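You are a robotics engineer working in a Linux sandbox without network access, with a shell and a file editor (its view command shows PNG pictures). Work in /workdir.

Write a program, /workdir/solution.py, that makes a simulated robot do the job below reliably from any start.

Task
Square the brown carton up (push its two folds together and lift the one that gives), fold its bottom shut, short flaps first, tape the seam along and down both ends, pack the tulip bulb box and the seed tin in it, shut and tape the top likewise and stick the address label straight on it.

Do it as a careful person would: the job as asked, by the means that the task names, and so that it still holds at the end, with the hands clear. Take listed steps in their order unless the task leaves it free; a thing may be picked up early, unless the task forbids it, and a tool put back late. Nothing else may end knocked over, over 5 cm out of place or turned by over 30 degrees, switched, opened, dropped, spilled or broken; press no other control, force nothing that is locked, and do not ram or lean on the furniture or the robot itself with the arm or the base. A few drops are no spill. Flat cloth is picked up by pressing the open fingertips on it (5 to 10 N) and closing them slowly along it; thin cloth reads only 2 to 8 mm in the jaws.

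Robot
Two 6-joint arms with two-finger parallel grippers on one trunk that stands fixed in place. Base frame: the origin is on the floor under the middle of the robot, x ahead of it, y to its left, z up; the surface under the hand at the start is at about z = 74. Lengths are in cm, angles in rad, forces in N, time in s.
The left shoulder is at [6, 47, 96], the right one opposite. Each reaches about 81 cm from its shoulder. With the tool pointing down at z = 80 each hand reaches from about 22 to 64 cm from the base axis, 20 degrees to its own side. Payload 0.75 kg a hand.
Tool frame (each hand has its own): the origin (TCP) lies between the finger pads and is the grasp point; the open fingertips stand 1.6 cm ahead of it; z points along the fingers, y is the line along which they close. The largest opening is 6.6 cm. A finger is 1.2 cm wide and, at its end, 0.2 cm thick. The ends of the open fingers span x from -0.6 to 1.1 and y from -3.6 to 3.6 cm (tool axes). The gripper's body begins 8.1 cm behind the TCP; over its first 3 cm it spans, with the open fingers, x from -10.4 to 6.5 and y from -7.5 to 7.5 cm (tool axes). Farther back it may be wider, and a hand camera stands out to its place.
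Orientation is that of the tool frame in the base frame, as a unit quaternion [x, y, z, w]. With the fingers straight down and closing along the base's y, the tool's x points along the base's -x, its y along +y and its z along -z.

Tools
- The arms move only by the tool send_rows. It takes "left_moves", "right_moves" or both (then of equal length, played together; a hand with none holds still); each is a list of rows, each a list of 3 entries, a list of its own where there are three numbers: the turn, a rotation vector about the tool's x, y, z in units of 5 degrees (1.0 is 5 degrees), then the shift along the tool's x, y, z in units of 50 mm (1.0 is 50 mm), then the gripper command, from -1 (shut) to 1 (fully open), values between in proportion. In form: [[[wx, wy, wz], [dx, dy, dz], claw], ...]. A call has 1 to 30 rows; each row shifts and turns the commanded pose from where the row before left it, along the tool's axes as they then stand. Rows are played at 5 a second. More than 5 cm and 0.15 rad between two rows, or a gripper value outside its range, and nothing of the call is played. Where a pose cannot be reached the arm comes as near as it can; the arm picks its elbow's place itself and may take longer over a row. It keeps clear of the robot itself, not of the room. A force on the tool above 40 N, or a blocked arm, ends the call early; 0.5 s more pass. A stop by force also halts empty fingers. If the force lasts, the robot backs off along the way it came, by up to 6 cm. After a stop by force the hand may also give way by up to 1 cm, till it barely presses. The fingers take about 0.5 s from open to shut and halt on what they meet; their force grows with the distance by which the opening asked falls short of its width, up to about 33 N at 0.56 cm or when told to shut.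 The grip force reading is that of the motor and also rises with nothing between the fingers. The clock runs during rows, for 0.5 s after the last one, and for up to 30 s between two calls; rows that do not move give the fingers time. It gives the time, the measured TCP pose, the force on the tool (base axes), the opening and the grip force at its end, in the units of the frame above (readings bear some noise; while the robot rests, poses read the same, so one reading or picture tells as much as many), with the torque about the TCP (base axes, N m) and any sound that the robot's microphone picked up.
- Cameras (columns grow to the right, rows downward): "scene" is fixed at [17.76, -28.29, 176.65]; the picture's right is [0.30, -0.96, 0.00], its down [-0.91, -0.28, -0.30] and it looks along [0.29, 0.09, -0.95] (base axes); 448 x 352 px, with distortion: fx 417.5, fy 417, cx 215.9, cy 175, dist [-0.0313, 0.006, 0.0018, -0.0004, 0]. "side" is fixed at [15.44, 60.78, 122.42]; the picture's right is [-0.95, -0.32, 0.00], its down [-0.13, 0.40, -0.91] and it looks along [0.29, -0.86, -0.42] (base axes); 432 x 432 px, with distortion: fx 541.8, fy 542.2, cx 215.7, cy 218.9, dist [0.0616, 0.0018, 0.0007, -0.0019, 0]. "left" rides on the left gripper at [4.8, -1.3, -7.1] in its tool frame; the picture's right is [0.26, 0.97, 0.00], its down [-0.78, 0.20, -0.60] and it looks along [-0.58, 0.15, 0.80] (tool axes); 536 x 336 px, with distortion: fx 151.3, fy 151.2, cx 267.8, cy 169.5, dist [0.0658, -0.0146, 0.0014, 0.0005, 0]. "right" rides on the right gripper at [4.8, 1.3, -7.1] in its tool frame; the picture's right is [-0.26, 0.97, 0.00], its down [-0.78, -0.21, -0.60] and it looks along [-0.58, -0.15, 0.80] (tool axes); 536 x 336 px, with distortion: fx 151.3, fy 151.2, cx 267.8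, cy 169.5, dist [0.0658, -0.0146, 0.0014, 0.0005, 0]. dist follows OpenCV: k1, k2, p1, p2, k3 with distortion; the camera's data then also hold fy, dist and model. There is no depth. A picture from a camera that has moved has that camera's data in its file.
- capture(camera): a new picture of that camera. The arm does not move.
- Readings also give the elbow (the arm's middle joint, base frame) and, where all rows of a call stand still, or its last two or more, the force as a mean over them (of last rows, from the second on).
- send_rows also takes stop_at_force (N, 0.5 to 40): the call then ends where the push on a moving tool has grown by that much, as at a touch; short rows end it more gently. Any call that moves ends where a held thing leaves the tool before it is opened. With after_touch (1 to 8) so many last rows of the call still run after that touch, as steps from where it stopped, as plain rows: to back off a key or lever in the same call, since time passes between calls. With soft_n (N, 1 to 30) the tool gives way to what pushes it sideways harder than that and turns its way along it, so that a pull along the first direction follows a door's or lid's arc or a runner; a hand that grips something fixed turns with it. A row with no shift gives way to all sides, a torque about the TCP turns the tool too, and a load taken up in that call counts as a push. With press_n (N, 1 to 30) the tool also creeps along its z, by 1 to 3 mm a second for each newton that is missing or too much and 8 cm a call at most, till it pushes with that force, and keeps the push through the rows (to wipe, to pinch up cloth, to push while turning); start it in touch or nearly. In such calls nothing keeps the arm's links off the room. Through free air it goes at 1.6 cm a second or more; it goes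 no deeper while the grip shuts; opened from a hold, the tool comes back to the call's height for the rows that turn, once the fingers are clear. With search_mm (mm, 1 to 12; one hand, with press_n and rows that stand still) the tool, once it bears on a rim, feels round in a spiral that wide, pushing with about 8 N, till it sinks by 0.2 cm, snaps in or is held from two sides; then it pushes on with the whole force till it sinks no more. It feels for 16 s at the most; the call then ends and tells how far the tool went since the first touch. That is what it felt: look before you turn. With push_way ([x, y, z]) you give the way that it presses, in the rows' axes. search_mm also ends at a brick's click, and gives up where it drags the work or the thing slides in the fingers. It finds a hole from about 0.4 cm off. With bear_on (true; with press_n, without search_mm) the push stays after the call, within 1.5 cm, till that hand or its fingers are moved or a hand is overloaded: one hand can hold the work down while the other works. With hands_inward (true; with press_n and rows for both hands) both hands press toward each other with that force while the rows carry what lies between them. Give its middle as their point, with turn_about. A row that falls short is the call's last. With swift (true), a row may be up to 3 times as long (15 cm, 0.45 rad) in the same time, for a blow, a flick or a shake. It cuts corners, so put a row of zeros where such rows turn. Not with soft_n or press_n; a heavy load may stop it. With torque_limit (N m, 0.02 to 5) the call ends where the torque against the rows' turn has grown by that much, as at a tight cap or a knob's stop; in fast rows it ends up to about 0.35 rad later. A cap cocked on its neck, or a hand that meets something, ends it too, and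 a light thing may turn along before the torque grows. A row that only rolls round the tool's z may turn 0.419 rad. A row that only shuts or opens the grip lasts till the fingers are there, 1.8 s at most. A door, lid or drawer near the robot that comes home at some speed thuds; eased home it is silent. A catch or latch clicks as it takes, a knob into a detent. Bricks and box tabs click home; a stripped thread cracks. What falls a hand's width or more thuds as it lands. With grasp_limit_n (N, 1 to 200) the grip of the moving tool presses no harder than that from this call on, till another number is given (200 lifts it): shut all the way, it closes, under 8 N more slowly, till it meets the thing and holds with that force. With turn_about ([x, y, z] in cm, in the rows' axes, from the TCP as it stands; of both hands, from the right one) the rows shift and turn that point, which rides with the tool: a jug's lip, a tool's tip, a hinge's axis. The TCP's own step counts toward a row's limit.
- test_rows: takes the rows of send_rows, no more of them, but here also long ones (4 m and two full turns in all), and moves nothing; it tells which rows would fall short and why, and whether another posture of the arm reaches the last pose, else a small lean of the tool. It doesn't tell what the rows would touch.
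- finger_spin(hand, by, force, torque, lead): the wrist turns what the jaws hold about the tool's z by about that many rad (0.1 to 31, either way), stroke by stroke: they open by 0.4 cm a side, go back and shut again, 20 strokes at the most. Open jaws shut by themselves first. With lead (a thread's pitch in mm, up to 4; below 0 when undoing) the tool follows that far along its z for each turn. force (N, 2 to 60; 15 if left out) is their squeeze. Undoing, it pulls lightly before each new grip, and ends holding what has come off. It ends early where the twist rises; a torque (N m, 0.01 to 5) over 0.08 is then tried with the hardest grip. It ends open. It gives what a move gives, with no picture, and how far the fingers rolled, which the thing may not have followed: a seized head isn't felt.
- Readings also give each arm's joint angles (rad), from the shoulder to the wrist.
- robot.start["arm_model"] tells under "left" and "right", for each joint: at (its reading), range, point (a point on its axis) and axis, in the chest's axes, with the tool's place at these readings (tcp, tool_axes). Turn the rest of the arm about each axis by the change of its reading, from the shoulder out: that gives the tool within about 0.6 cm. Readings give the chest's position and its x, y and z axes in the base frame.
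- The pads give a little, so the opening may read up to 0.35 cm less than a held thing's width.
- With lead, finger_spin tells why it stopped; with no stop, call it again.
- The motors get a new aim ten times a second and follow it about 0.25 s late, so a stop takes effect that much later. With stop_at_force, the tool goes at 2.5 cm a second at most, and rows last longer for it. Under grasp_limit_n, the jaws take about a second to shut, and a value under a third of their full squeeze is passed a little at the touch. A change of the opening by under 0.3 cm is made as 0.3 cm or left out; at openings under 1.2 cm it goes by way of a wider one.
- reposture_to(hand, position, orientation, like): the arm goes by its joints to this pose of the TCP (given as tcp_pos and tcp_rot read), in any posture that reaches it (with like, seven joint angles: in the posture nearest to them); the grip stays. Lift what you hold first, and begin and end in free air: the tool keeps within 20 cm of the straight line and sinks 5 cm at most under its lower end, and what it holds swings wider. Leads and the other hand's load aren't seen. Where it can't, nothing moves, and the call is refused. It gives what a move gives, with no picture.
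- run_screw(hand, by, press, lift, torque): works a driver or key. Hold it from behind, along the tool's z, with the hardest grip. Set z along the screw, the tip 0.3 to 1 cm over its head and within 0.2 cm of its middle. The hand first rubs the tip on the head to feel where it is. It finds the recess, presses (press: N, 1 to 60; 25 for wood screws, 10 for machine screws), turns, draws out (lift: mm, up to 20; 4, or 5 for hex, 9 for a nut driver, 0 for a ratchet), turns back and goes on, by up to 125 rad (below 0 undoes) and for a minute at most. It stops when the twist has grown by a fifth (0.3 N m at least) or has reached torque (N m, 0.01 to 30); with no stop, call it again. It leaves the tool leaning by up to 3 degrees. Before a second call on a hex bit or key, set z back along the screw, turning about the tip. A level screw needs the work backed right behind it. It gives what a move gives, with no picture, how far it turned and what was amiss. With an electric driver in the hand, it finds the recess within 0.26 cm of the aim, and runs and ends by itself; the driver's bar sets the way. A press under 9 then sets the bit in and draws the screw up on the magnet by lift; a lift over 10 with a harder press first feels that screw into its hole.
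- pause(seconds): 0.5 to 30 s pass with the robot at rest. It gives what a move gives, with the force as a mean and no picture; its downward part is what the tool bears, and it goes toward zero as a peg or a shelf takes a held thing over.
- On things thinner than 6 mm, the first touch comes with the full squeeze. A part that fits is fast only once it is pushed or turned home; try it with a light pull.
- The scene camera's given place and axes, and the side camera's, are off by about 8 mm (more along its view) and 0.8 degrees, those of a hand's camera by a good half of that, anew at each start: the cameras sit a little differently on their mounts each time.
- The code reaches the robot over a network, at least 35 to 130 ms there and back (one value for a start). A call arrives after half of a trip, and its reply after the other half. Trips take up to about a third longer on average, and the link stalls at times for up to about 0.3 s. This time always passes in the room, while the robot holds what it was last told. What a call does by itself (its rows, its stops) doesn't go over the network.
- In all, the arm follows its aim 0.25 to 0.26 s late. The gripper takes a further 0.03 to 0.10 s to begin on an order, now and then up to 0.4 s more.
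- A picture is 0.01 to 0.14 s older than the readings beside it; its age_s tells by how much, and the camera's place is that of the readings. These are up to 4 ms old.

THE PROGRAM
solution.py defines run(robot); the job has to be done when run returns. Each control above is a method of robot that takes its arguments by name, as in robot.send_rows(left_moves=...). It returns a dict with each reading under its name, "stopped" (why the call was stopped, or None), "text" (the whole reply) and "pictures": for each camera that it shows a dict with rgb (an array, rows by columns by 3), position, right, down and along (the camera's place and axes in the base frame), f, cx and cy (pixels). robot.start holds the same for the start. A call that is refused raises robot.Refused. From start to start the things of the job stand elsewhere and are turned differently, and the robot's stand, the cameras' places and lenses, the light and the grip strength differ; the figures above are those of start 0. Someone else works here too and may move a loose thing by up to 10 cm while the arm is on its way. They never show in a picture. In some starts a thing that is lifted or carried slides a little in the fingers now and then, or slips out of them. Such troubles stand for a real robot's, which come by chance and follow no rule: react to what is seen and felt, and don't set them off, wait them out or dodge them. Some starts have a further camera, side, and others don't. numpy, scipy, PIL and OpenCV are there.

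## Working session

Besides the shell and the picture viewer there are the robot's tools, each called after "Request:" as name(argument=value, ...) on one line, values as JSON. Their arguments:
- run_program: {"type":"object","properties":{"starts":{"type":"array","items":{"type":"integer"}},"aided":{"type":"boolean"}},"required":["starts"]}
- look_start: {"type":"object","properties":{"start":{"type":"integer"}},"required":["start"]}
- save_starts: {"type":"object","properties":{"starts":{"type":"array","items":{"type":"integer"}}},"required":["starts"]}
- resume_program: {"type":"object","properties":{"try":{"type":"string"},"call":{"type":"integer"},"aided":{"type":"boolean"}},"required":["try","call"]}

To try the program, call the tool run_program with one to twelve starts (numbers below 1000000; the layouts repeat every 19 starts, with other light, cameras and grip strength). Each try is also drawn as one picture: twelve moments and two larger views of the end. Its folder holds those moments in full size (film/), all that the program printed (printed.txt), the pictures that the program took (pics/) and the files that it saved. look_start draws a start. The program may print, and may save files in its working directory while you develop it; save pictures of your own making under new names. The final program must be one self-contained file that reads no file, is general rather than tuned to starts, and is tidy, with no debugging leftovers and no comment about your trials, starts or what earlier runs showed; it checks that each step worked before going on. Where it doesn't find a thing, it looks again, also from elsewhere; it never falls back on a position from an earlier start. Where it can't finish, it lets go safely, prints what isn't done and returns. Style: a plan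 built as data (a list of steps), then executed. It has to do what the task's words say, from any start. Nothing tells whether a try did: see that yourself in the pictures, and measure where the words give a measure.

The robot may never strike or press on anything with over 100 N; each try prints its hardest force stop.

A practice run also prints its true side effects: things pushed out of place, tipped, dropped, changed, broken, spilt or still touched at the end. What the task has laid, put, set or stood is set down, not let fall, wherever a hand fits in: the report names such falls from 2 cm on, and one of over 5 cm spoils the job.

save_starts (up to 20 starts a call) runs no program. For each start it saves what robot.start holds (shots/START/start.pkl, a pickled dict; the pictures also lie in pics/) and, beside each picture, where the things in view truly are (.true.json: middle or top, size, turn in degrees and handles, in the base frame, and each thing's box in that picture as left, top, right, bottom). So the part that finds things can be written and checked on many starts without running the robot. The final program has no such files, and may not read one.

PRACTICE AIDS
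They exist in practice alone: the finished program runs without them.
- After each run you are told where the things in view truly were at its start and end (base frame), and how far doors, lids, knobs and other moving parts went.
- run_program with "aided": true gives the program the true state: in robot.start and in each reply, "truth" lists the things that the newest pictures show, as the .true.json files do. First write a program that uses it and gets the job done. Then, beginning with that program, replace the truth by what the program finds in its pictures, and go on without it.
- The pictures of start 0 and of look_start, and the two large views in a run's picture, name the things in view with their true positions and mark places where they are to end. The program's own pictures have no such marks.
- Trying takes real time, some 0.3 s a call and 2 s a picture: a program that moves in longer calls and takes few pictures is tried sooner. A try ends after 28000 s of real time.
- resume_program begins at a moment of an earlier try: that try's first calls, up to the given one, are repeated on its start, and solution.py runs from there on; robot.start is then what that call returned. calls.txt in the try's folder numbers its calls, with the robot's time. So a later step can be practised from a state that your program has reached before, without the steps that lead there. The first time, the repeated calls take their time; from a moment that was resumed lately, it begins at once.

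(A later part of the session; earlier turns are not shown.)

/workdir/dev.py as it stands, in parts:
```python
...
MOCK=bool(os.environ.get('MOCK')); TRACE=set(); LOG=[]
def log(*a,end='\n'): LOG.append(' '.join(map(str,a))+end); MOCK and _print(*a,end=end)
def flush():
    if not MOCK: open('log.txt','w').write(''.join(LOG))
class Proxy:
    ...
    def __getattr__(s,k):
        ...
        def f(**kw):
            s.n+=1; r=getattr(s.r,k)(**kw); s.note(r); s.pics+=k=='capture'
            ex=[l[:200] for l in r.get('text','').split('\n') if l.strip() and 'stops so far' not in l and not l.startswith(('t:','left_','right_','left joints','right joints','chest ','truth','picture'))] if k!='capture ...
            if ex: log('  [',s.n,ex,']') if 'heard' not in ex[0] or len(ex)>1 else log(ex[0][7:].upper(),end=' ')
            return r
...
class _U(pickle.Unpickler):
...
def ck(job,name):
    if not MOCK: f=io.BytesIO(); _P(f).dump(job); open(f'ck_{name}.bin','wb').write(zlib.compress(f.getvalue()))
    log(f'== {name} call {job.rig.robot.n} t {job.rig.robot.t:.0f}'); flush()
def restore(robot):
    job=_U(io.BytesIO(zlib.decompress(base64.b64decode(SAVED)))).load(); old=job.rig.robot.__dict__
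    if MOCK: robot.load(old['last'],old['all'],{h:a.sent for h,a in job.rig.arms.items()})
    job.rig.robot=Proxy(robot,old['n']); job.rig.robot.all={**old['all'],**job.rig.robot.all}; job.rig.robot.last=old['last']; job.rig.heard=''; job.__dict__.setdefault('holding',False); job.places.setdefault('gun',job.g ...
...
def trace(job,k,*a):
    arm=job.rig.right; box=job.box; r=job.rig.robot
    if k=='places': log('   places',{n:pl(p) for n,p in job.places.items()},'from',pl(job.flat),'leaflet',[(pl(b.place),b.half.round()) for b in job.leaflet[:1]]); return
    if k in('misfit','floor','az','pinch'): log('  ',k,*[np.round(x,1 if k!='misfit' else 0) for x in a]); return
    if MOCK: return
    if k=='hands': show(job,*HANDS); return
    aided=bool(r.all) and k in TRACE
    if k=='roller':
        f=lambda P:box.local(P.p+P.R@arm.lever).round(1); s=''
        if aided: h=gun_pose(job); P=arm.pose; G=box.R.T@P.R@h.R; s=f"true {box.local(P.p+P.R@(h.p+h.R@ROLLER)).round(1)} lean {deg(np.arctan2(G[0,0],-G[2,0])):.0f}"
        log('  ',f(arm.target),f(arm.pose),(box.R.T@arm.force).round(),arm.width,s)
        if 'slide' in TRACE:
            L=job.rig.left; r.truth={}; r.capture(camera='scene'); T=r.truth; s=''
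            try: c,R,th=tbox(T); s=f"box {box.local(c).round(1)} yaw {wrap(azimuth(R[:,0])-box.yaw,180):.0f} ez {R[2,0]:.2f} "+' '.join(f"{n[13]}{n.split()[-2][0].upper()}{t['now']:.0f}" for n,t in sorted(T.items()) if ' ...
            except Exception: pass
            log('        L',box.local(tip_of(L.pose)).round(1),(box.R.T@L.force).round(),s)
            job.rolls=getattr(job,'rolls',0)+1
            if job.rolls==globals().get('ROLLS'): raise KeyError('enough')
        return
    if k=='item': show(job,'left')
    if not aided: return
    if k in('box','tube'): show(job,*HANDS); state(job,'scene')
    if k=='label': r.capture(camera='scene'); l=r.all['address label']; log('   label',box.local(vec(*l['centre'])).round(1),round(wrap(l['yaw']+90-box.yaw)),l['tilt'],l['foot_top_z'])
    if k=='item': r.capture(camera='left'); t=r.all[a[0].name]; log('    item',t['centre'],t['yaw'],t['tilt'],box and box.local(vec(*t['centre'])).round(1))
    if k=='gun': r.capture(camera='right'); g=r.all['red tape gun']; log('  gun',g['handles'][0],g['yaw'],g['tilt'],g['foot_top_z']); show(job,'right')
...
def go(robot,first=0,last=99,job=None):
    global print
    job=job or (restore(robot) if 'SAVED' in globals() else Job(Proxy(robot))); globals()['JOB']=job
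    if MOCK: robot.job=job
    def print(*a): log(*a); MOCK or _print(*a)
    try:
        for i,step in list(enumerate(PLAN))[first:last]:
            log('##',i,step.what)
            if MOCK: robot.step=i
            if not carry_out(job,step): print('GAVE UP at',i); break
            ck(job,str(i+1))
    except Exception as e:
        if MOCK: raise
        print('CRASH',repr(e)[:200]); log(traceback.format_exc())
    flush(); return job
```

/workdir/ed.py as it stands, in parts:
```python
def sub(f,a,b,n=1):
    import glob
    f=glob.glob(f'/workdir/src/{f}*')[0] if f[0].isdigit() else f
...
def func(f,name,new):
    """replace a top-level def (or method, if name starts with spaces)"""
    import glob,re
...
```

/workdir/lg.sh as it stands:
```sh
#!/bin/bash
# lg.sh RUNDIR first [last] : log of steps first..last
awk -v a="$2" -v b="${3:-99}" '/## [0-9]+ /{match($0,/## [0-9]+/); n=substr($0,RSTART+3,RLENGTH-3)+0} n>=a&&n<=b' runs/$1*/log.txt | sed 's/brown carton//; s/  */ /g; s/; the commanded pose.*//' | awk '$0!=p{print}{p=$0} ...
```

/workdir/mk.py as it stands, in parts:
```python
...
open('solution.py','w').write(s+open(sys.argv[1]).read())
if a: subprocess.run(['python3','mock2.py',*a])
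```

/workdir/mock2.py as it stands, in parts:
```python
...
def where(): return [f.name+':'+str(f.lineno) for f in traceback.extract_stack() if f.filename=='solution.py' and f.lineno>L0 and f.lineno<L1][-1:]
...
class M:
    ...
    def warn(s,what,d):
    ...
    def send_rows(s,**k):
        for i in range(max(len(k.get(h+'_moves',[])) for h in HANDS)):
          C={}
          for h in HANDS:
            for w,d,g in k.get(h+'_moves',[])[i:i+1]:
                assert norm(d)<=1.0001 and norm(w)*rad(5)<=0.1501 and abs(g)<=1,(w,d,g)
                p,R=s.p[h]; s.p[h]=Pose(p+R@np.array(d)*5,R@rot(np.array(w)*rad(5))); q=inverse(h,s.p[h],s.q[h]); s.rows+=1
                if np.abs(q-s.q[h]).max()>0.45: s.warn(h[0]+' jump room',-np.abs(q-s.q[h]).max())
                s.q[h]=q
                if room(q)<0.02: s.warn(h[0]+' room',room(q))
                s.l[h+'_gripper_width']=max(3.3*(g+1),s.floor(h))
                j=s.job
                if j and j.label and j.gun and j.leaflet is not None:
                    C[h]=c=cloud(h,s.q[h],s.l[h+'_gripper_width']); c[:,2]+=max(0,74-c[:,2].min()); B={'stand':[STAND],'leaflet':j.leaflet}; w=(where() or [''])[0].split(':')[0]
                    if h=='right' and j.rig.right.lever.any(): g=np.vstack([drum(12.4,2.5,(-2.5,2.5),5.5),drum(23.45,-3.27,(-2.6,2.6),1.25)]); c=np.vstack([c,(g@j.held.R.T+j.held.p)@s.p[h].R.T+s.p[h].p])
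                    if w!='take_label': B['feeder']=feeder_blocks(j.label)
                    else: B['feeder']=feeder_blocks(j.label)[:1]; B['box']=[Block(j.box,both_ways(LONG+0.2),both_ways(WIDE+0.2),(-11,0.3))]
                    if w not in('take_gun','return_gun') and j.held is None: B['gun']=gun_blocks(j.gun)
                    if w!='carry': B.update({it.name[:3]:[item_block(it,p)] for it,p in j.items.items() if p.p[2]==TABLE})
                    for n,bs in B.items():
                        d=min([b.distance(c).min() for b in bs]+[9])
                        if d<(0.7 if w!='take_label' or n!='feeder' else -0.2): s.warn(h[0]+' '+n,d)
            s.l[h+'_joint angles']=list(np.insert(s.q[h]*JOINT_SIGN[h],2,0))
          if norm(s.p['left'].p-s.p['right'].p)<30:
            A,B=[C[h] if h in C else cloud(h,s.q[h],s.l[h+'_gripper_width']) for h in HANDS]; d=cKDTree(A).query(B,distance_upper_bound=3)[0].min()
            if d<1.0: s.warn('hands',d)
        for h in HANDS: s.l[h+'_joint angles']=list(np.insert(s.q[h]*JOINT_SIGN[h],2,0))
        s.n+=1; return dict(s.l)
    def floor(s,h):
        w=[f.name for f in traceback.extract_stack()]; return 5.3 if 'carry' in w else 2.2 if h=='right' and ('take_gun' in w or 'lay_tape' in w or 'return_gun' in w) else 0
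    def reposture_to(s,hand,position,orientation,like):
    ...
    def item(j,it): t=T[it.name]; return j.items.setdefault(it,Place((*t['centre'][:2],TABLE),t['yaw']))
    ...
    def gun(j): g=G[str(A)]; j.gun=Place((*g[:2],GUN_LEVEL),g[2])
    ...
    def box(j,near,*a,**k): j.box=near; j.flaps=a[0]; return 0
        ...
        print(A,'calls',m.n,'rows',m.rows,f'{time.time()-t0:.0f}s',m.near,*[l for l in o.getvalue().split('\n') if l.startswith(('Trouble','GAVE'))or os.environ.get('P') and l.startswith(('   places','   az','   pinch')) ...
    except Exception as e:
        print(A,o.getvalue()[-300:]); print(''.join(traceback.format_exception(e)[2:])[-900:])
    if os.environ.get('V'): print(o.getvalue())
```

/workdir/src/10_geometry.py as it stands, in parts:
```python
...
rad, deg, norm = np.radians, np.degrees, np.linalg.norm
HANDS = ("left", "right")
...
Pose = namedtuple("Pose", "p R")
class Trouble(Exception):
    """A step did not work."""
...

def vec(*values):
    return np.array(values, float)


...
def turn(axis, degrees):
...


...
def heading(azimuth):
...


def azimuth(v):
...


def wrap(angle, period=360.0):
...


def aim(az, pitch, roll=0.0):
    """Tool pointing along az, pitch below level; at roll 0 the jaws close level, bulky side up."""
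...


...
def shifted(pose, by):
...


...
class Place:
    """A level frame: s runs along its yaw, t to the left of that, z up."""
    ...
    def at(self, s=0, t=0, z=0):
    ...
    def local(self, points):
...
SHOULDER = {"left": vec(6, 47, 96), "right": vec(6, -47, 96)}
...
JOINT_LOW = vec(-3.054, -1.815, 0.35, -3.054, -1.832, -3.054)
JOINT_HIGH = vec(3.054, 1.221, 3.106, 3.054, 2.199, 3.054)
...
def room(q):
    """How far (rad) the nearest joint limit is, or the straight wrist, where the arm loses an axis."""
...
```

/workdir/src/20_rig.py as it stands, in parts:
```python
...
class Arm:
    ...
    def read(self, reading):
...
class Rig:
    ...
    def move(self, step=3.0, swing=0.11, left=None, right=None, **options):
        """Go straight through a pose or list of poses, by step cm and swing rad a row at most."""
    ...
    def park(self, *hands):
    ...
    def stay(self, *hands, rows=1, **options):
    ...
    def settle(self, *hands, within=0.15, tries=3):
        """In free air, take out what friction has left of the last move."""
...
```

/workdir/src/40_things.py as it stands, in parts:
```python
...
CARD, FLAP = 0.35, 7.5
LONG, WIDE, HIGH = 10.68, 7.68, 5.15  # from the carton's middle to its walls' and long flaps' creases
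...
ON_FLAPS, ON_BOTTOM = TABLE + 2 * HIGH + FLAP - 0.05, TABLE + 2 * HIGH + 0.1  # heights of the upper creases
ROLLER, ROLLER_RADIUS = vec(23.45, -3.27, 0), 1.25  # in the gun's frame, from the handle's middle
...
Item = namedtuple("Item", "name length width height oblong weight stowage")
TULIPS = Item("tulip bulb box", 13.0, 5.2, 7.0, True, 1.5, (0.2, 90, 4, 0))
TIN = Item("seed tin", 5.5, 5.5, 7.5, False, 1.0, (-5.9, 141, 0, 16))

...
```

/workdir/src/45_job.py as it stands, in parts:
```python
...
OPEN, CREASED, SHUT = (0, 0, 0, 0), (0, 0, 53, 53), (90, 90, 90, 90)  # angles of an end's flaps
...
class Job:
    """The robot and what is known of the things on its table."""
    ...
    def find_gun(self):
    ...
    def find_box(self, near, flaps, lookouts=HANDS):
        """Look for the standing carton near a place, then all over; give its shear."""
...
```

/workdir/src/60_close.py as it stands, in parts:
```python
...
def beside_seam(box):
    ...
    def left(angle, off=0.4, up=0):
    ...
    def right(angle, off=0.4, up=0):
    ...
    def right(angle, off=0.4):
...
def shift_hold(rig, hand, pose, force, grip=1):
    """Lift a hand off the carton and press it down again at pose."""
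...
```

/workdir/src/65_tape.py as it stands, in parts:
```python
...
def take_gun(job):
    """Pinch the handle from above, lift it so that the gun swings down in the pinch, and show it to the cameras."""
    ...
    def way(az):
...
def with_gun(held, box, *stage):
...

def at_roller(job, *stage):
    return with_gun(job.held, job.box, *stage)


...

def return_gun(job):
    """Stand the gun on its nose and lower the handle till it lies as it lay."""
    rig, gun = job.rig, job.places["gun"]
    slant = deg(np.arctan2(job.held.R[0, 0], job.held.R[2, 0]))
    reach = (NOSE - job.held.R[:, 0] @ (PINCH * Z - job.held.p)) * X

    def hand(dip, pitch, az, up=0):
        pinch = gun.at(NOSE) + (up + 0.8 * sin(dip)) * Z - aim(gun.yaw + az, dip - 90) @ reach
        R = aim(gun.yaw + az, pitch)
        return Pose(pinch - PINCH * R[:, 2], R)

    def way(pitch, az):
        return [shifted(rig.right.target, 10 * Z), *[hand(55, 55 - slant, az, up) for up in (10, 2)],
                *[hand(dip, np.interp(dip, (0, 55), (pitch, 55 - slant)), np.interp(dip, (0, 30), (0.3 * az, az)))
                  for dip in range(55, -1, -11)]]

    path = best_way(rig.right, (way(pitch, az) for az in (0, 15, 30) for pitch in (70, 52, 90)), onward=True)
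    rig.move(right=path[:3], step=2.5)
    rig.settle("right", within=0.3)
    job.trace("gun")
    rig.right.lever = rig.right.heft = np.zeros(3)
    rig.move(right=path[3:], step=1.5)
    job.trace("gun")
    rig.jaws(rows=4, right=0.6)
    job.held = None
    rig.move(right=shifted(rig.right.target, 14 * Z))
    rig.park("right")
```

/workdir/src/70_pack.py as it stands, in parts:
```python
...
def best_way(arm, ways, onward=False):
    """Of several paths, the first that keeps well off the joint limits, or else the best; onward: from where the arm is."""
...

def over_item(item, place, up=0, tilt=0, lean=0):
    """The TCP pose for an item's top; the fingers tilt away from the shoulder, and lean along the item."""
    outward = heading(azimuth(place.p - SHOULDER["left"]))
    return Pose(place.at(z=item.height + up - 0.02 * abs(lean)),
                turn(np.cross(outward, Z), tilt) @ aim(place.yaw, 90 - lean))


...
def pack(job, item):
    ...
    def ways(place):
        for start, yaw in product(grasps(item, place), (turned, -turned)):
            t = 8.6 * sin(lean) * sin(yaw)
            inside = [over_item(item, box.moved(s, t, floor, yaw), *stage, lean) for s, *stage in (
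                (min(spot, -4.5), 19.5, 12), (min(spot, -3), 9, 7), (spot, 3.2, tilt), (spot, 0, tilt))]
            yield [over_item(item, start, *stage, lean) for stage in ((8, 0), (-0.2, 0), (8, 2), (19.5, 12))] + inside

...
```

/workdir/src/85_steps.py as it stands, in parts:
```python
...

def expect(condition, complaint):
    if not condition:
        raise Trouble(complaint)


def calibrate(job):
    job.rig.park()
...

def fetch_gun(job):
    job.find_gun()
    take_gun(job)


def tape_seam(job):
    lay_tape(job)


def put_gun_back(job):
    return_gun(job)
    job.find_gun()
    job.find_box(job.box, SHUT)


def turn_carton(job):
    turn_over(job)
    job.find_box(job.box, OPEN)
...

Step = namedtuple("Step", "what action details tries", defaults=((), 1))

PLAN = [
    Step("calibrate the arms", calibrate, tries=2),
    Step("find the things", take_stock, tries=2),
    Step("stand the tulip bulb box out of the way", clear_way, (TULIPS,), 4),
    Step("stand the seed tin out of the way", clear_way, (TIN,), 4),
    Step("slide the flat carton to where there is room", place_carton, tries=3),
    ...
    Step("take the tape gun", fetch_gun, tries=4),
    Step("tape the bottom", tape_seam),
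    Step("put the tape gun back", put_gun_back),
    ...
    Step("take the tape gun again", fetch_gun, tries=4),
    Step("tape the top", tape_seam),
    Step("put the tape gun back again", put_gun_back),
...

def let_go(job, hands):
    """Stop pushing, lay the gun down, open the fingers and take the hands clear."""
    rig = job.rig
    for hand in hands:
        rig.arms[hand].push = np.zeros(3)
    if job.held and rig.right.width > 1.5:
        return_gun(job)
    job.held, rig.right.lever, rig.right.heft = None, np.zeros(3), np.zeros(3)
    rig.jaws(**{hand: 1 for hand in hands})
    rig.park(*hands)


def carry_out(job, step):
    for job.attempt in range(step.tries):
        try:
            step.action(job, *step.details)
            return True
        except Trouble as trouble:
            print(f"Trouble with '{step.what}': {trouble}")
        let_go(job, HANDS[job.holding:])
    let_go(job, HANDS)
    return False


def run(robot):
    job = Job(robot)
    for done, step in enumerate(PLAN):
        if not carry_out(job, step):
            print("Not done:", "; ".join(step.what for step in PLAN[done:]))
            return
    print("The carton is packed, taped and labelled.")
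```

```bash
cd /workdir && python3 - <<'E'
from ed import *
s=open('src/65_tape.py').read()
a=s.index('def at_roller('); b=s.index('def return_gun(')
s=s[:a]+'''class Strip:
    """Lays one strip: up the left end, along the seam, down the right end. Each 2 cm that stick are heard to rip."""

    WALL, TOP = LONG + CARD / 2 + ROLLER_RADIUS, CARD / 2 + ROLLER_RADIUS
    APPROACH = (20, 7, -30, -5), (8, 6, -15, -8), (-12, 5, -8, -8), (-15.5, 3, -5, -6)

    def __init__(self, job):
        self.job, self.rig, self.box, self.side = job, job.rig, job.box, 0.0

    def hand(self, *stage):
        return with_gun(self.job.held, self.box, *stage)

    @property
    def roller(self):
        pose = self.rig.right.pose
        return self.box.local(pose.p + pose.R @ self.rig.right.lever)

    def roll(self, s, z, lean, along=0, down=0, step=0.7, **options):
        """Move the roller, keeping it over the seam and pushing with these forces; give the number of rips."""
        self.rig.heard = ""
        self.rig.move(right=self.hand(s, z, lean, self.side), step=step, push={"right": self.box.way(along, 0, -down)}, **options)
        self.side = np.clip(self.side - 0.6 * self.roller[1], -2, 2)
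        self.job.trace("roller")
        return self.rig.heard.count("rip")

    def start(self):
        self.rig.move(step=2.5, right=[self.hand(*stage) for stage in (*self.APPROACH, (-15.5, -2, 0, -2), (-15, -5, 0))])
        self.rig.settle("right", within=0.2)
        self.roll(-self.WALL - 0.5, -5, -3)
        for force in (3.8, 4.8, 5.8):
            rips = self.roll(2 - self.WALL, -5, -3, force, hold=2)
            expect(self.roller[0] < 5 - self.WALL, "the carton gave way to the roller")
            if rips:
                break
        rips += sum(self.roll(2 - self.WALL, z, -3, force) for z in (-3.5, -1.5))
        rips += self.roll(0.6 - self.WALL, -0.3, -3, 1.5)
        expect(rips > 1, "the tape did not stick to the left end")
        for s in (0.6 - self.WALL, -9.3):
            self.roll(s, self.TOP + 0.3, -3, 0.5)

    def run_along(self):
        force = 6.5
        rips = self.roll(-9, self.TOP, -3, 0.5, force, hold=1)
        shift_hold(self.rig, "left", beside_seam(self.box), 12, grip=-1)
        for s in np.linspace(-6, 8.4, 6):
            more = self.roll(s, self.TOP, np.interp(s, (-9, -4, 8.5), (-3, -8, -38)), 0, force)
            rips, force = rips + more, force if more else min(force + 2, 11)
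        expect(rips > 4, "the tape did not stick to the seam")
        self.roll(self.WALL + 1.5, self.TOP, -60)

    def finish(self):
        self.roll(self.WALL + 1.7, -3.2, -80, step=1)
        force, rips = 5, 0
        for z in np.arange(-3.2, -6.5, -0.5):
            rips += self.roll(self.WALL, z, -84, -force)
            force = force if rips else min(force + 1, 8)
            if self.roller[2] < (-4.3 if rips > 1 else -4.9):
                break
        expect(rips > 0, "the tape did not stick to the right end")
        for lean in (-50, -42, -35, -28, -20):
            self.roll(self.WALL, -6, lean, -4, step=1.5)
            if "snap" in self.rig.heard:
                break
        expect("snap" in self.rig.heard, "the blade did not cut the tape")
        self.rig.move(right=self.hand(self.WALL + 6, -3, lean), step=1.5, push={"right": 0 * Z})

    def withdraw(self):
        """Take the gun off the carton from wherever it is."""
        stages = [stage for stage in self.APPROACH[::-1] if stage[0] > min(self.roller[0], 20) - 7]
        self.rig.move(right=[self.hand(*stage) for stage in stages], step=2, push={"right": 0 * Z})


'''+s[b:]
open('src/65_tape.py','w').write(s)
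sub('65','''        return [shifted(rig.right.target, 10 * Z), *[hand''','''        return [*[hand''')
sub('65','''    path = best_way(rig.right, (way(pitch, az) for az in (0, 15, 30)''','''    Strip(job).withdraw()
    path = best_way(rig.right, (way(pitch, az) for az in (0, 15, 30)''')
sub('65','path[:3], step=2.5)\n    rig.settle("right", within=0.3)','path[:2], step=2.5)\n    rig.settle("right", within=0.3)')
sub('65','rig.move(right=path[3:], step=1.5)','rig.move(right=path[2:], step=1.5)')
sub('85','''def expect(condition, complaint):
    if not condition:
        raise Trouble(complaint)


''','')
sub('10','''def vec(*values):''','''def expect(condition, complaint):
    if not condition:
        raise Trouble(complaint)


def vec(*values):''')
func('85','tape_seam','''
def tape_seam(job):
    rig, strip = job.rig, Strip(job)
    strip.start()
    strip.run_along()
    strip.finish()
    rig.move(left=[shifted(rig.left.target, by) for by in (3 * Z, job.box.way(-10, 8, 14))], push={"left": 0 * Z})
    job.holding = False
    rig.park("left")
''')
func('85','fetch_gun','''
def fetch_gun(job):
    job.find_box(job.box, SHUT, lookouts=())
    job.find_gun()
    take_gun(job)
''')
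func('85','put_gun_back','''
def put_gun_back(job):
    return_gun(job)
    job.find_gun()
    home = job.places["gun"]
    expect(norm(job.gun.at(9) - home.at(9)) < 4.5 and abs(wrap(job.gun.yaw - home.yaw)) < 25, "the tape gun is out of place")
    job.find_box(job.box, SHUT)
''')
sub('85','''"what action details tries", defaults=((), 1))''','''"what action details tries back", defaults=((), 1, 0))  # back: steps to repeat before a new try''')
sub('85','Step("tape the bottom", tape_seam)','Step("tape the bottom", tape_seam, tries=2, back=1)')
sub('85','Step("tape the top", tape_seam)','Step("tape the top", tape_seam, tries=2, back=1)')
s=open('src/85_steps.py').read()
a=s.index('def let_go(')
s=s[:a]+'''def let_go(job, hands):
    """Stop pushing, lay the gun down, open the fingers and take the hands clear; tell whether that worked."""
    rig = job.rig
    for _ in range(3):
        try:
            if job.held and rig.right.width > 1.5:
                return_gun(job)
            job.held, rig.right.lever, rig.right.heft = None, np.zeros(3), np.zeros(3)
            rig.stay(*hands, rows=3, push=dict.fromkeys(hands, 0 * Z), grip=dict.fromkeys(hands, 1))
            rig.park(*hands)
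            return True
        except Trouble as trouble:
            print(f"Trouble with letting go: {trouble}")
    return False


def carry_out(job, plan, done=0):
    """Work through the plan; give the number of steps done."""
    failures = [0] * len(plan)
    while done < len(plan):
        step, job.attempt = plan[done], failures[done]
        job.trace("step", done)
        try:
            step.action(job, *step.details)
            done += 1
        except Trouble as trouble:
            print(f"Trouble with '{step.what}': {trouble}")
            failures[done] += 1
            if not let_go(job, HANDS[job.holding:]) or failures[done] == step.tries:
                let_go(job, HANDS)
                break
            done -= step.back
    return done


def run(robot):
    done = carry_out(Job(robot), PLAN)
    if done < len(PLAN):
        print("Not done:", "; ".join(step.what for step in PLAN[done:]))
    else:
        print("The carton is packed, taped and labelled.")
'''
open('src/85_steps.py','w').write(s)
s=open('dev.py').read()
a=s.index("        for i,step in list(enumerate(PLAN))"); b=s.index("    except Exception as e:\n        if MOCK: raise")
s=s[:a]+'''        globals()['FIRST']=first
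        n=carry_out(job,PLAN[:last],first)
        if n<len(PLAN[:last]): print('GAVE UP at',n)
        else: ck(job,str(n))
'''+s[b:]
s=s.replace("    if k=='places':","""    if k=='step':
        if a[0]>FIRST: ck(job,str(a[0])); globals()['FIRST']=a[0]
        log('##',a[0],PLAN[a[0]].what)
        if MOCK: r.r.step=a[0]
        return
    if k=='places':""",1)
open('dev.py','w').write(s)
sub('mock2.py',"'lay_tape' in w","'tape_seam' in w")
E
cat > e1.py <<'E'
TRACE={'item','label'}
def run(robot):
    job=restore(robot); job.places['top']=Place((39.3,-10.6,ON_BOTTOM),-60); job.items={it:p for it,p in zip((TULIPS,TIN),job.items.values())}
    go(robot,15,job=job)
E
python3 mk.py e1.py 092_start0:15 | tail -12
```

```text
0 calls 150 rows 1123 3s {'15.carry l room': 0.01} Trouble with 'tape the top': the tape did not stick to the left end Trouble with 'tape the top': the tape did not stick to the left end GAVE UP at 20
092_start0 ['== 15 call 375 t 605\n']
```

```bash
cd /workdir && python3 - <<'E'
from ed import *
sub('mock2.py',"s.n+=1; return dict(s.l)","s.n+=1; return dict(s.l,text='heard: rip, snap' if 'roll' in (where() or [''])[0] else '')")
sub('mock2.py',"s.warn(h[0]+' room',room(q))","s.warn(h[0]+' room'+str(np.argmin(np.r_[np.minimum(q-JOINT_LOW,JOINT_HIGH-q),abs(q[4])-0.1])),room(q))")
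sub('dev.py',"if ex: log(","if ex and not MOCK: log(")
E
python3 mk.py e1.py 092_start0:15 | tail -12
```

```text
0 calls 194 rows 1282 3s {'15.carry l room2': 0.01}
092_start0 ['== 15 call 375 t 605\n']
```

```bash
cd /workdir && python3 - <<'E'
from ed import *
func('70','over_item','''
def over_item(item, place, up=0, tilt=0, lean=0):
    """The TCP pose at the top of an item that tilts toward the shoulder; the fingers also lean along the item."""
    R = turn(np.cross(heading(azimuth(place.p - SHOULDER["left"])), Z), tilt)
    return Pose(place.at(z=up) + (item.height - 0.02 * lean) * R[:, 2], R @ aim(place.yaw, 90 - lean))
''')
sub('70','(min(spot, -4.5), 19.5, 12), (min(spot, -3), 9, 7), (spot, 3.2, tilt), (spot, 0, tilt))]','(-3.5, 19.5, 12 + lean / 2), (min(spot, -2), 9, 7), (spot, 3.2, tilt + 1), (spot, 0, tilt))]')
sub('40','(0.2, 90, 4, 0)','(0.4, 90, 5, 0)'); sub('40','(-5.9, 141, 0, 16)','(-5.7, 141, 1, 16)')
E
python3 mk.py e1.py 092_start0:15 | tail -12
```

```text
0 calls 190 rows 1279 3s {}
092_start0 ['== 15 call 375 t 605\n']
```

Request:
resume_program(try="092_start0", call=375, aided=true)

```text
start 0: the program ran to its end; ended at 1093 s after 299 calls; force stops 0; side effects: none; picture: runs/094_start0/film.png
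truly, at the start (base frame, cm): brown carton middle [43.0, -22.6, 74.2], turned -95.0 degrees; tulip bulb box middle [40.0, 0.0, 77.5], turned 1.0 degrees; brown carton inside top [38.6, -22.2, 81.8], turned -95.0 degrees; seed tin middle [44.1, 11.4, 77.7], turned -57.0 degrees; address label middle [60.1, -1.1, 81.5], turned -90.0 degrees; brown carton back wall middle [41.8, -37.5, 75.1], turned to 178.0 degrees (shut 90.0, open 0.0); brown carton back bottom flap middle [32.9, -36.8, 75.1], turned to 0.0 degrees (shut 90.0, open 0.0); brown carton back top flap middle [50.7, -38.2, 75.1], turned to 0.0 degrees (shut 90.0, open 0.0); brown carton left bottom flap middle [34.8, -18.9, 74.8], turned to 0.0 degrees (shut 90.0, open 0.0); label feeder middle [62.7, -1.1, 77.7], turned -90.0 degrees; brown carton front bottom flap middle [34.2, -21.8, 74.2], turned to 0.0 degrees (shut 90.0, open 0.0); brown carton left wall middle [43.3, -19.6, 74.8], turned to 2.0 degrees (shut 90.0, open 0.0); brown carton front top flap middle [51.9, -23.3, 74.2], turned to 0.0 degrees (shut 90.0, open 0.0); brown carton left top flap middle [51.7, -20.3, 74.8], turned to 0.0 degrees (shut 90.0, open 0.0); red tape gun middle [49.5, -60.9, 76.9], turned -7.0 degrees
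truly, at the end (base frame, cm): brown carton middle [48.6, -14.6, 79.2], turned -70.0 degrees; seed tin middle [41.0, -12.1, 78.5], turned 47.0 degrees; address label middle [44.9, -16.1, 84.5], turned -159.0 degrees
truly, parts that move: brown carton back wall turns from 90 (shut) to 0 (open) degrees: 178 at the start, 91.9 to 178 on the way, 91.9 at the end; brown carton back bottom flap turns from 90 (shut) to 0 (open) degrees: 0 at the start, 0 to 90.2 on the way, 90 at the end; brown carton back top flap turns from 90 (shut) to 0 (open) degrees: 0 at the start, 0 to 90.4 on the way, 90.1 at the end; brown carton left bottom flap turns from 90 (shut) to 0 (open) degrees: 0 at the start, 0 to 89.9 on the way, 89.7 at the end; brown carton front bottom flap turns from 90 (shut) to 0 (open) degrees: 0 at the start, 0 to 90.2 on the way, 90 at the end; brown carton left wall turns from 90 (shut) to 0 (open) degrees: 2 at the start, 2 to 88.1 on the way, 88.1 at the end; brown carton front top flap turns from 90 (shut) to 0 (open) degrees: 0 at the start, 0 to 90.4 on the way, 90.3 at the end; brown carton left top flap turns from 90 (shut) to 0 (open) degrees: 0 at the start, -1.4 to 95.1 on the way, 89.9 at the end
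Trouble with 'tape the top': the tape did not stick to the right end
Trouble with 'make room at the label feeder': the carton did not come along
```

```bash
cd /workdir && W=170 ./lg.sh 094 10
```

```text
## 15 pack the seed tin
 see standing carton (37.1,-5.8,-68) [-1.4 2.3 0.8 -0.3 1.7 0. 0. ] m=0.43 #376 | wall [ 0. 7.3 -5.2] 0.5
 see seed tin (52.9,16.8,0) m=1.00 #376 err [0.1 0.2] -34
 see seed tin (52.9,17.0,-0) m=1.00 #384 err [0.1 0.4] -34
 l tip [53.2 16.6 79.4] err [-0.23 0. -0.28] [-0.2 0.1 0.3] F [-0. 0. 0.] w 5.42
 item [52.7, 16.4, 77.8] -57.0 0 [-14.9 22.7 -6.6]
 l tip [36.4 0.6 80.3] err [ 0.09 -0.39 0.28] [-1.1 -0.4 -0.3] F [-2. 4. -0.] w 5.38
 item [36.3, -0.3, 79.2] 46.0 2 [-5.4 1.3 -5.2]
== 16 call 396 t 638
## 16 slide the carton to where both arms reach it
 see standing carton (36.9,-5.6,-69) [-1.4 2.3 0.9 -1.7 1.7 0. 0. ] m=0.43 #397 | wall [-0. 7.3 -5.2] 0.8
 see standing carton (39.9,-10.8,-62) [-0.6 1.3 0.8 -2.8 2.9 0. 0. ] m=0.43 #415 | wall [-0.3 7.3 -5.2] 0.3
== 17 call 415 t 669
## 17 fold the top's short flaps
 see standing carton (39.9,-10.8,-62) [-0.6 1.3 0.8 -2.9 2.9 0. 0. ] m=0.43 #415 | wall [-0.3 7.3 -5.2] 0.3
 see standing carton (39.8,-10.6,-62) [-1.1 2.7 0.7 53. 53. 0. 0. ] m=0.52 #428 | wall [-0. 7.3 -5.2] 0.2
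== 18 call 428 t 692
## 18 fold the top's long flaps
 see standing carton (39.4,-10.7,-60) [-0.9 90. 90. 90. 90. 0. 0. ] m=0.90 #491 | backB=90 backT=90 frontT=88 leftB=90 leftT=90 leftW=88 rightT=90 c=[ 39.1 -11. 79.2] yaw
== 19 call 491 t 787
## 19 take the tape gun again
 see standing carton (39.4,-10.7,-60) [-0.9 90. 90. 90. 90. 0. 0. ] m=0.90 #491 | backB=90 backT=90 frontT=88 leftB=90 leftT=90 leftW=88 rightT=90 c=[ 39.1 -11. 79.2] yaw
 see tape gun (42.1,-61.6,-4) m=0.67 #491
 see held [41.9 0.1 0.1 0.3 0.9 -1.3] m=0.49 #501 true 42.3 [-0.3 -0.1 0.1] roller err [-0.1 -0.2 0.5]
== 20 call 501 t 806
## 20 tape the top
 [-12.6 -0. -5. ] [-12.5 0. -5.3] [-6. 5. -3.] 2.18 
RIP [-10.1 -0. -5. ] [-9. 0.7 -4.7] [-12. 5. -5.] 2.3 
RIP [-10.1 -0.5 -3.5] [-8.8 0.5 -3. ] [-8. 2. -7.] 2.34 
RIP [-10.1 -0.8 -1.5] [-8.8 0.5 -0.9] [-8. 0. -8.] 2.38 
 [-11.5 -1.1 -0.3] [-9.7 -0.1 0.5] [ 3. -4. -6.] 2.22 
 [-11.5 -1. 1.7] [-10.5 -0.4 2.2] [ 4. -4. -6.] 2.18 
 [-9.3 -0.8 1.7] [-8.4 -0.5 1.6] [-5. 6. -3.] 2.18 
RIP [-9. -0.5 1.4] [-9.1 -1.3 1.2] [-4. 5. 5.] 2.18 
RIP [-6. 0.3 1.4] [-7.7 -1.2 1.2] [-4. 4. 3.] 2.18 
RIP [-3.1 1. 1.4] [-3.9 -0.2 1.1] [-3. 5. 3.] 2.18 
RIP, RIP [-0.2 1.2 1.4] [0.2 0.5 1.1] [-2. 5. 3.] 2.18 
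RIP [2.6 0.9 1.4] [3.9 0.1 1. ] [-1. 4. 3.] 2.18 
RIP [5.5 0.8 1.4] [ 6.9 -0.2 0.5] [-1. -1. 7.] 2.18 
RIP [8.4 1. 1.4] [10.1 -0.5 -0.2] [-3. -3. 5.] 2.26 
RIP [13.6 1.3 1.4] [13.7 1.8 1.8] [-4. -4. -3.] 2.18 
 [13.8 0.2 -3.2] [13.9 0.9 -2.9] [-4. -3. -1.] 2.18 
 [12.1 -0.3 -3.2] [11.9 -0.3 -3. ] [ 9. 1. -2.] 2.18 
 [12.1 -0.2 -3.7] [11.9 -0.3 -3.3] [ 5. -3. -1.] 2.18 
 [12.1 -0. -4.2] [11.9 -0.2 -3.8] [ 6. -3. -1.] 2.18 
 [12.1 0.1 -4.7] [11.9 -0.2 -4.2] [ 7. -4. 0.] 2.18 
 [12.1 0.2 -5.2] [11.9 -0.2 -4.8] [ 7. -4. -0.] 2.18 
 [12.1 0.3 -5.7] [11.8 -0.1 -5.4] [ 8. -3. 0.] 2.18 
Trouble with 'tape the top': the tape did not stick to the right end
RIP, SNAP ## 19 take the tape gun again
 see standing carton (38.3,-8.6,-65) [-1. 90. 90. 90. 90. 0. 0.] m=0.88 #544 | backT=90 frontT=90 leftT=90 leftW=88 rightT=90 c=[38. -8.9 79.2] yaw=-66 ez=0.00 a=[0. 0. 1
 see tape gun (42.6,-61.9,-5) m=0.68 #544
 see held [40.1 0. 0.1 0.4 0.6 0.2] m=0.16 #556 true 42.4 [-0.1 -0.1 0.2] roller err [-0.7 0.4 0.9]
## 20 tape the top
 [-12.6 0. -5. ] [-12.4 -0.1 -5.5] [-8. 7. -4.] 2.18 
RIP [-10.1 0.1 -5. ] [-9.4 0.8 -4.9] [-13. 5. -4.] 2.34 
SNAP, RIP [-10.1 -0.4 -3.5] [-8.8 0.7 -3.1] [-8. 1. -8.] 2.42 
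RIP [-10.1 -0.8 -1.5] [-8.7 0.4 -1.1] [-8. 1. -8.] 2.42 
 [-11.5 -1.1 -0.3] [-9.9 -0.3 0.1] [ 4. -6. -6.] 2.3 
 [-11.5 -0.9 1.7] [-10.8 -0.8 1.9] [ 6. -5. -8.] 2.18 
RIP [-9.3 -0.4 1.7] [-8.5 -0.1 2. ] [-6. 6. 0.] 2.18 
RIP [-9. -0.4 1.4] [-9.1 -1.2 1.8] [-3. 5. 8.] 2.18 
 [-6. 0.3 1.4] [-8.5 -1.4 1.9] [-4. 4. 8.] 2.18 
RIP [-3.1 1.2 1.4] [-5.3 -0.5 1.9] [-3. 2. 8.] 2.18 
RIP [-0.2 1.5 1.4] [-0.9 0.5 1.9] [-3. 4. 8.] 2.18 
RIP [2.6 1.3 1.4] [3.1 0.5 1.7] [-1. 3. 9.] 2.18 
RIP, RIP [5.5 0.9 1.4] [ 7.1 -0.2 1. ] [-2. 2. 9.] 2.22 
RIP [8.4 1. 1.4] [ 9.3 -0.6 0.4] [-3. 1. 13.] 2.3 
RIP [13.6 1.4 1.4] [13.5 1.8 2. ] [-3. -4. -4.] 2.18 
 [13.8 0.3 -3.2] [13.7 0.8 -2.7] [-3. -3. -2.] 2.18 
RIP [12.1 -0.2 -3.2] [12.1 -0.2 -2.9] [10. 0. -1.] 2.22 
SNAP, RIP [12.1 -0.1 -3.7] [12. -0.3 -3.4] [ 7. -3. -1.] 2.26 
 [12.1 0.1 -4.2] [12. -0. -3.8] [ 6. -4. -1.] 2.26 
RIP [12.1 0.1 -4.7] [11.9 0. -4.3] [ 6. -3. -2.] 2.26 
 [12.1 0.1 -5.2] [11.9 0.1 -4.6] [ 6. -4. -1.] 2.26 
 [12.1 0.1 -6. ] [10.5 1.3 -4.1] [ 7. 4. -6.] 2.26 
SNAP [12.1 -0.7 -6. ] [10.5 0.9 -3.9] [ 7. 5. -7.] 2.26 
== 21 call 591 t 967
## 21 put the tape gun back again
 see tape gun (43.0,-61.5,-3) m=0.68 #599
 see standing carton (38.3,-8.5,-66) [-1.2 90. 90. 90. 90. 0. 0. ] m=0.92 #599 | wall [-0. 7.3 -5.2] 0.3
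== 22 call 599 t 985
## 22 make room at the label feeder
 see label (60.4,-0.6,0) m=0.98 #599 err [0.3 0.5] 0
 az [ 0. -10. 0.]
 see standing carton (41.9,-17.0,-69) [-1.1 90. 90. 90. 90. 0. 0. ] m=0.91 #616 | wall [ 0. 7.2 -5.2] 0.1
Trouble with 'make room at the label feeder': the carton did not come along
## 22 make room at the label feeder
 see label (60.4,-0.6,0) m=0.98 #620 err [0.3 0.5] 0
 az [0. 0. 0.]
== 23 call 620 t 1019
## 23 stick the label on
 see label (60.4,-0.6,0) m=0.98 #620 err [0.3 0.5] 0
 label [-11.1 15.9 10.2] 68 26 [92.1, 97.1]
 az [-30 12]
 label [-0.2 3.4 6.3] -1 29 [87.9, 93.5]
 label [0.3 3.2 1.2] -2 12 [84.4, 86.8]
 label [0.4 3.1 1.2] -2 11 [84.4, 86.8]
 label [0.1 3.3 0.2] 0 0 [84.4, 84.8]
 label [0.3 3.1 0.1] 0 0 [84.4, 84.5]
== 24 call 674 t 1093
```

```bash
cd /workdir && python3 - <<'E'
from PIL import Image
im=Image.open('runs/094_start0/film.png')
im.crop((0,600,1280,1000)).save('v/a.png')
E
cp -r src /tmp/src_094
```

```text
(no output)
```

View /workdir/v/a.png

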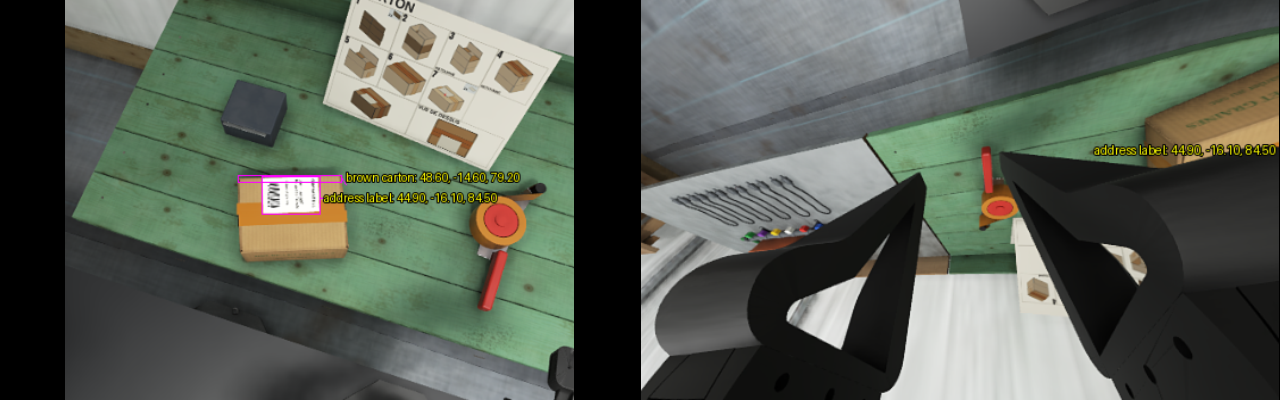

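```bash
cd /workdir && cat > e2.py <<'E'
TRACE=set()
def run(robot):
    job=restore(robot); rig=job.rig; S=Strip(job)
    try:
        S.start(); S.run_along(); TRACE.update({'roller','slide'}); job.trace('roller')
        S.roll(S.WALL+1.7,-3.2,-80,step=1)
        for z,f in ((-3.2,5),(-3.2,7),(-3.2,9),(-2.4,7),(-1.6,7),(-0.8,7),(-1.6,7),(-2.4,7),(-3.2,7),(-4,7),(-4.8,7),(-5.6,7)): S.roll(S.WALL,z,-84,-f)
    except Exception: log(traceback.format_exc())
    flush()
E
python3 mk.py e2.py 094_start0:20 | tail -3
```

```text
0 calls 36 rows 181 0s {}
094_start0 ['== 20 call 501 t 806\n']
```

Request:
resume_program(try="094_start0", call=501, aided=true)

```text
start 0: the program ran to its end; ended at 819 s after 7 calls; force stops 2, the hardest at 49 N; side effects: order carton left top is still touched; picture: runs/095_start0/film.png
truly, at the start (base frame, cm): brown carton middle [43.0, -22.6, 74.2], turned -95.0 degrees; tulip bulb box middle [40.0, 0.0, 77.5], turned 1.0 degrees; brown carton inside top [38.6, -22.2, 81.8], turned -95.0 degrees; seed tin middle [44.1, 11.4, 77.7], turned -57.0 degrees; address label middle [60.1, -1.1, 81.5], turned -90.0 degrees; brown carton back wall middle [41.8, -37.5, 75.1], turned to 178.0 degrees (shut 90.0, open 0.0); brown carton back bottom flap middle [32.9, -36.8, 75.1], turned to 0.0 degrees (shut 90.0, open 0.0); brown carton back top flap middle [50.7, -38.2, 75.1], turned to 0.0 degrees (shut 90.0, open 0.0); brown carton left bottom flap middle [34.8, -18.9, 74.8], turned to 0.0 degrees (shut 90.0, open 0.0); label feeder middle [62.7, -1.1, 77.7], turned -90.0 degrees; brown carton front bottom flap middle [34.2, -21.8, 74.2], turned to 0.0 degrees (shut 90.0, open 0.0); brown carton left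 wall middle [43.3, -19.6, 74.8], turned to 2.0 degrees (shut 90.0, open 0.0); brown carton front top flap middle [51.9, -23.3, 74.2], turned to 0.0 degrees (shut 90.0, open 0.0); brown carton left top flap middle [51.7, -20.3, 74.8], turned to 0.0 degrees (shut 90.0, open 0.0); red tape gun middle [49.5, -60.9, 76.9], turned -7.0 degrees
truly, at the end (base frame, cm): brown carton middle [45.8, -18.5, 79.2], turned -32.0 degrees; tulip bulb box middle [42.0, -25.1, 77.9], turned -121.0 degrees; seed tin middle [37.5, -19.9, 78.5], turned 87.0 degrees; address label middle [60.1, -1.1, 81.5], turned -90.0 degrees; brown carton front top flap middle [45.9, -18.4, 88.1], turned to -1.5 degrees (shut 90.0, open 0.0); brown carton left top flap middle [36.1, -21.3, 84.8], turned to 76.9 degrees (shut 90.0, open 0.0); brown carton left wall middle [32.9, -19.4, 79.2], turned to 88.1 degrees (shut 90.0, open 0.0); brown carton front bottom flap middle [43.8, -21.7, 74.2], turned to 90.0 degrees (shut 90.0, open 0.0); brown carton back top flap middle [38.0, -31.8, 88.1], turned to -0.5 degrees (shut 90.0, open 0.0); brown carton back wall middle [38.1, -31.7, 79.2], turned to 91.9 degrees (shut 90.0, open 0.0); brown carton right top flap middle [50.7, -30.6, 87.7], turned to 5.0 degrees (shut 90.0, open 0.0); brown carton right bottom flap middle [47.7, -28.9, 74.5], turned to 89.7 degrees (shut 90.0, open 0.0); brown carton right wall middle [51.0, -30.8, 79.2], turned to 88.1 degrees (shut 90.0, open 0.0); label feeder middle [62.7, -1.1, 77.7], turned -90.0 degrees; leaflet middle [79.3, -36.8, 87.3], turned -97.0 degrees
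truly, parts that move: brown carton back wall turns from 90 (shut) to 0 (open) degrees: 178 at the start, 91.9 to 178 on the way, 91.9 at the end; brown carton back bottom flap turns from 90 (shut) to 0 (open) degrees: 0 at the start, 0 to 0 on the way, 0 at the end; brown carton back top flap turns from 90 (shut) to 0 (open) degrees: 0 at the start, -0.5 to 0.1 on the way, -0.5 at the end; brown carton left bottom flap turns from 90 (shut) to 0 (open) degrees: 0 at the start, 0 to 89.9 on the way, 89.7 at the end; brown carton front bottom flap turns from 90 (shut) to 0 (open) degrees: 0 at the start, 0 to 90.2 on the way, 90 at the end; brown carton left wall turns from 90 (shut) to 0 (open) degrees: 2 at the start, 2 to 88.1 on the way, 88.1 at the end; brown carton front top flap turns from 90 (shut) to 0 (open) degrees: 0 at the start, -9.2 to 1.8 on the way, -1.5 at the end; brown carton left top flap turns from 90 (shut) to 0 (open) degrees: 0 at the start, -1.4 to 97.2 on the way, 76.9 at the end
```

```bash
cd /workdir; cat runs/095*/log.txt | sed 's/  */ /g; s/ez .*//' | tr '\n' '~' | sed 's/~ L \[[^]]*\] \[[^]]*\]//g' | tr '~' '\n' | cut -c1-200 
```

```text
 [-12.6 -0. -5. ] [-13.3 0.8 -4.2] [-5. 5. 2.] 0.0 
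 [-10.1 -0.5 -5. ] [-4.5 2.7 -3.4] [-4. 5. 0.] 0.0 
Traceback (most recent call last):
 File "solution.py", line 2300, in run
 S.start(); S.run_along(); TRACE.update({'roller','slide'}); job.trace('roller')
 






^^
 File "solution.py", line 1441, in start
 expect(self.roller[0] < 5 - self.WALL, "the carton gave way to the roller")
 





^^^^^^^^^^^^^^^^^^^^^^^^^^^^^^^^^^^^^^^^^^^^^^^^^^^^^^^^^^^^^^^^^^^^^
 File "solution.py", line 39, in expect
 raise Trouble(complaint)
<run_path>.Trouble: the carton gave way to the roller
```

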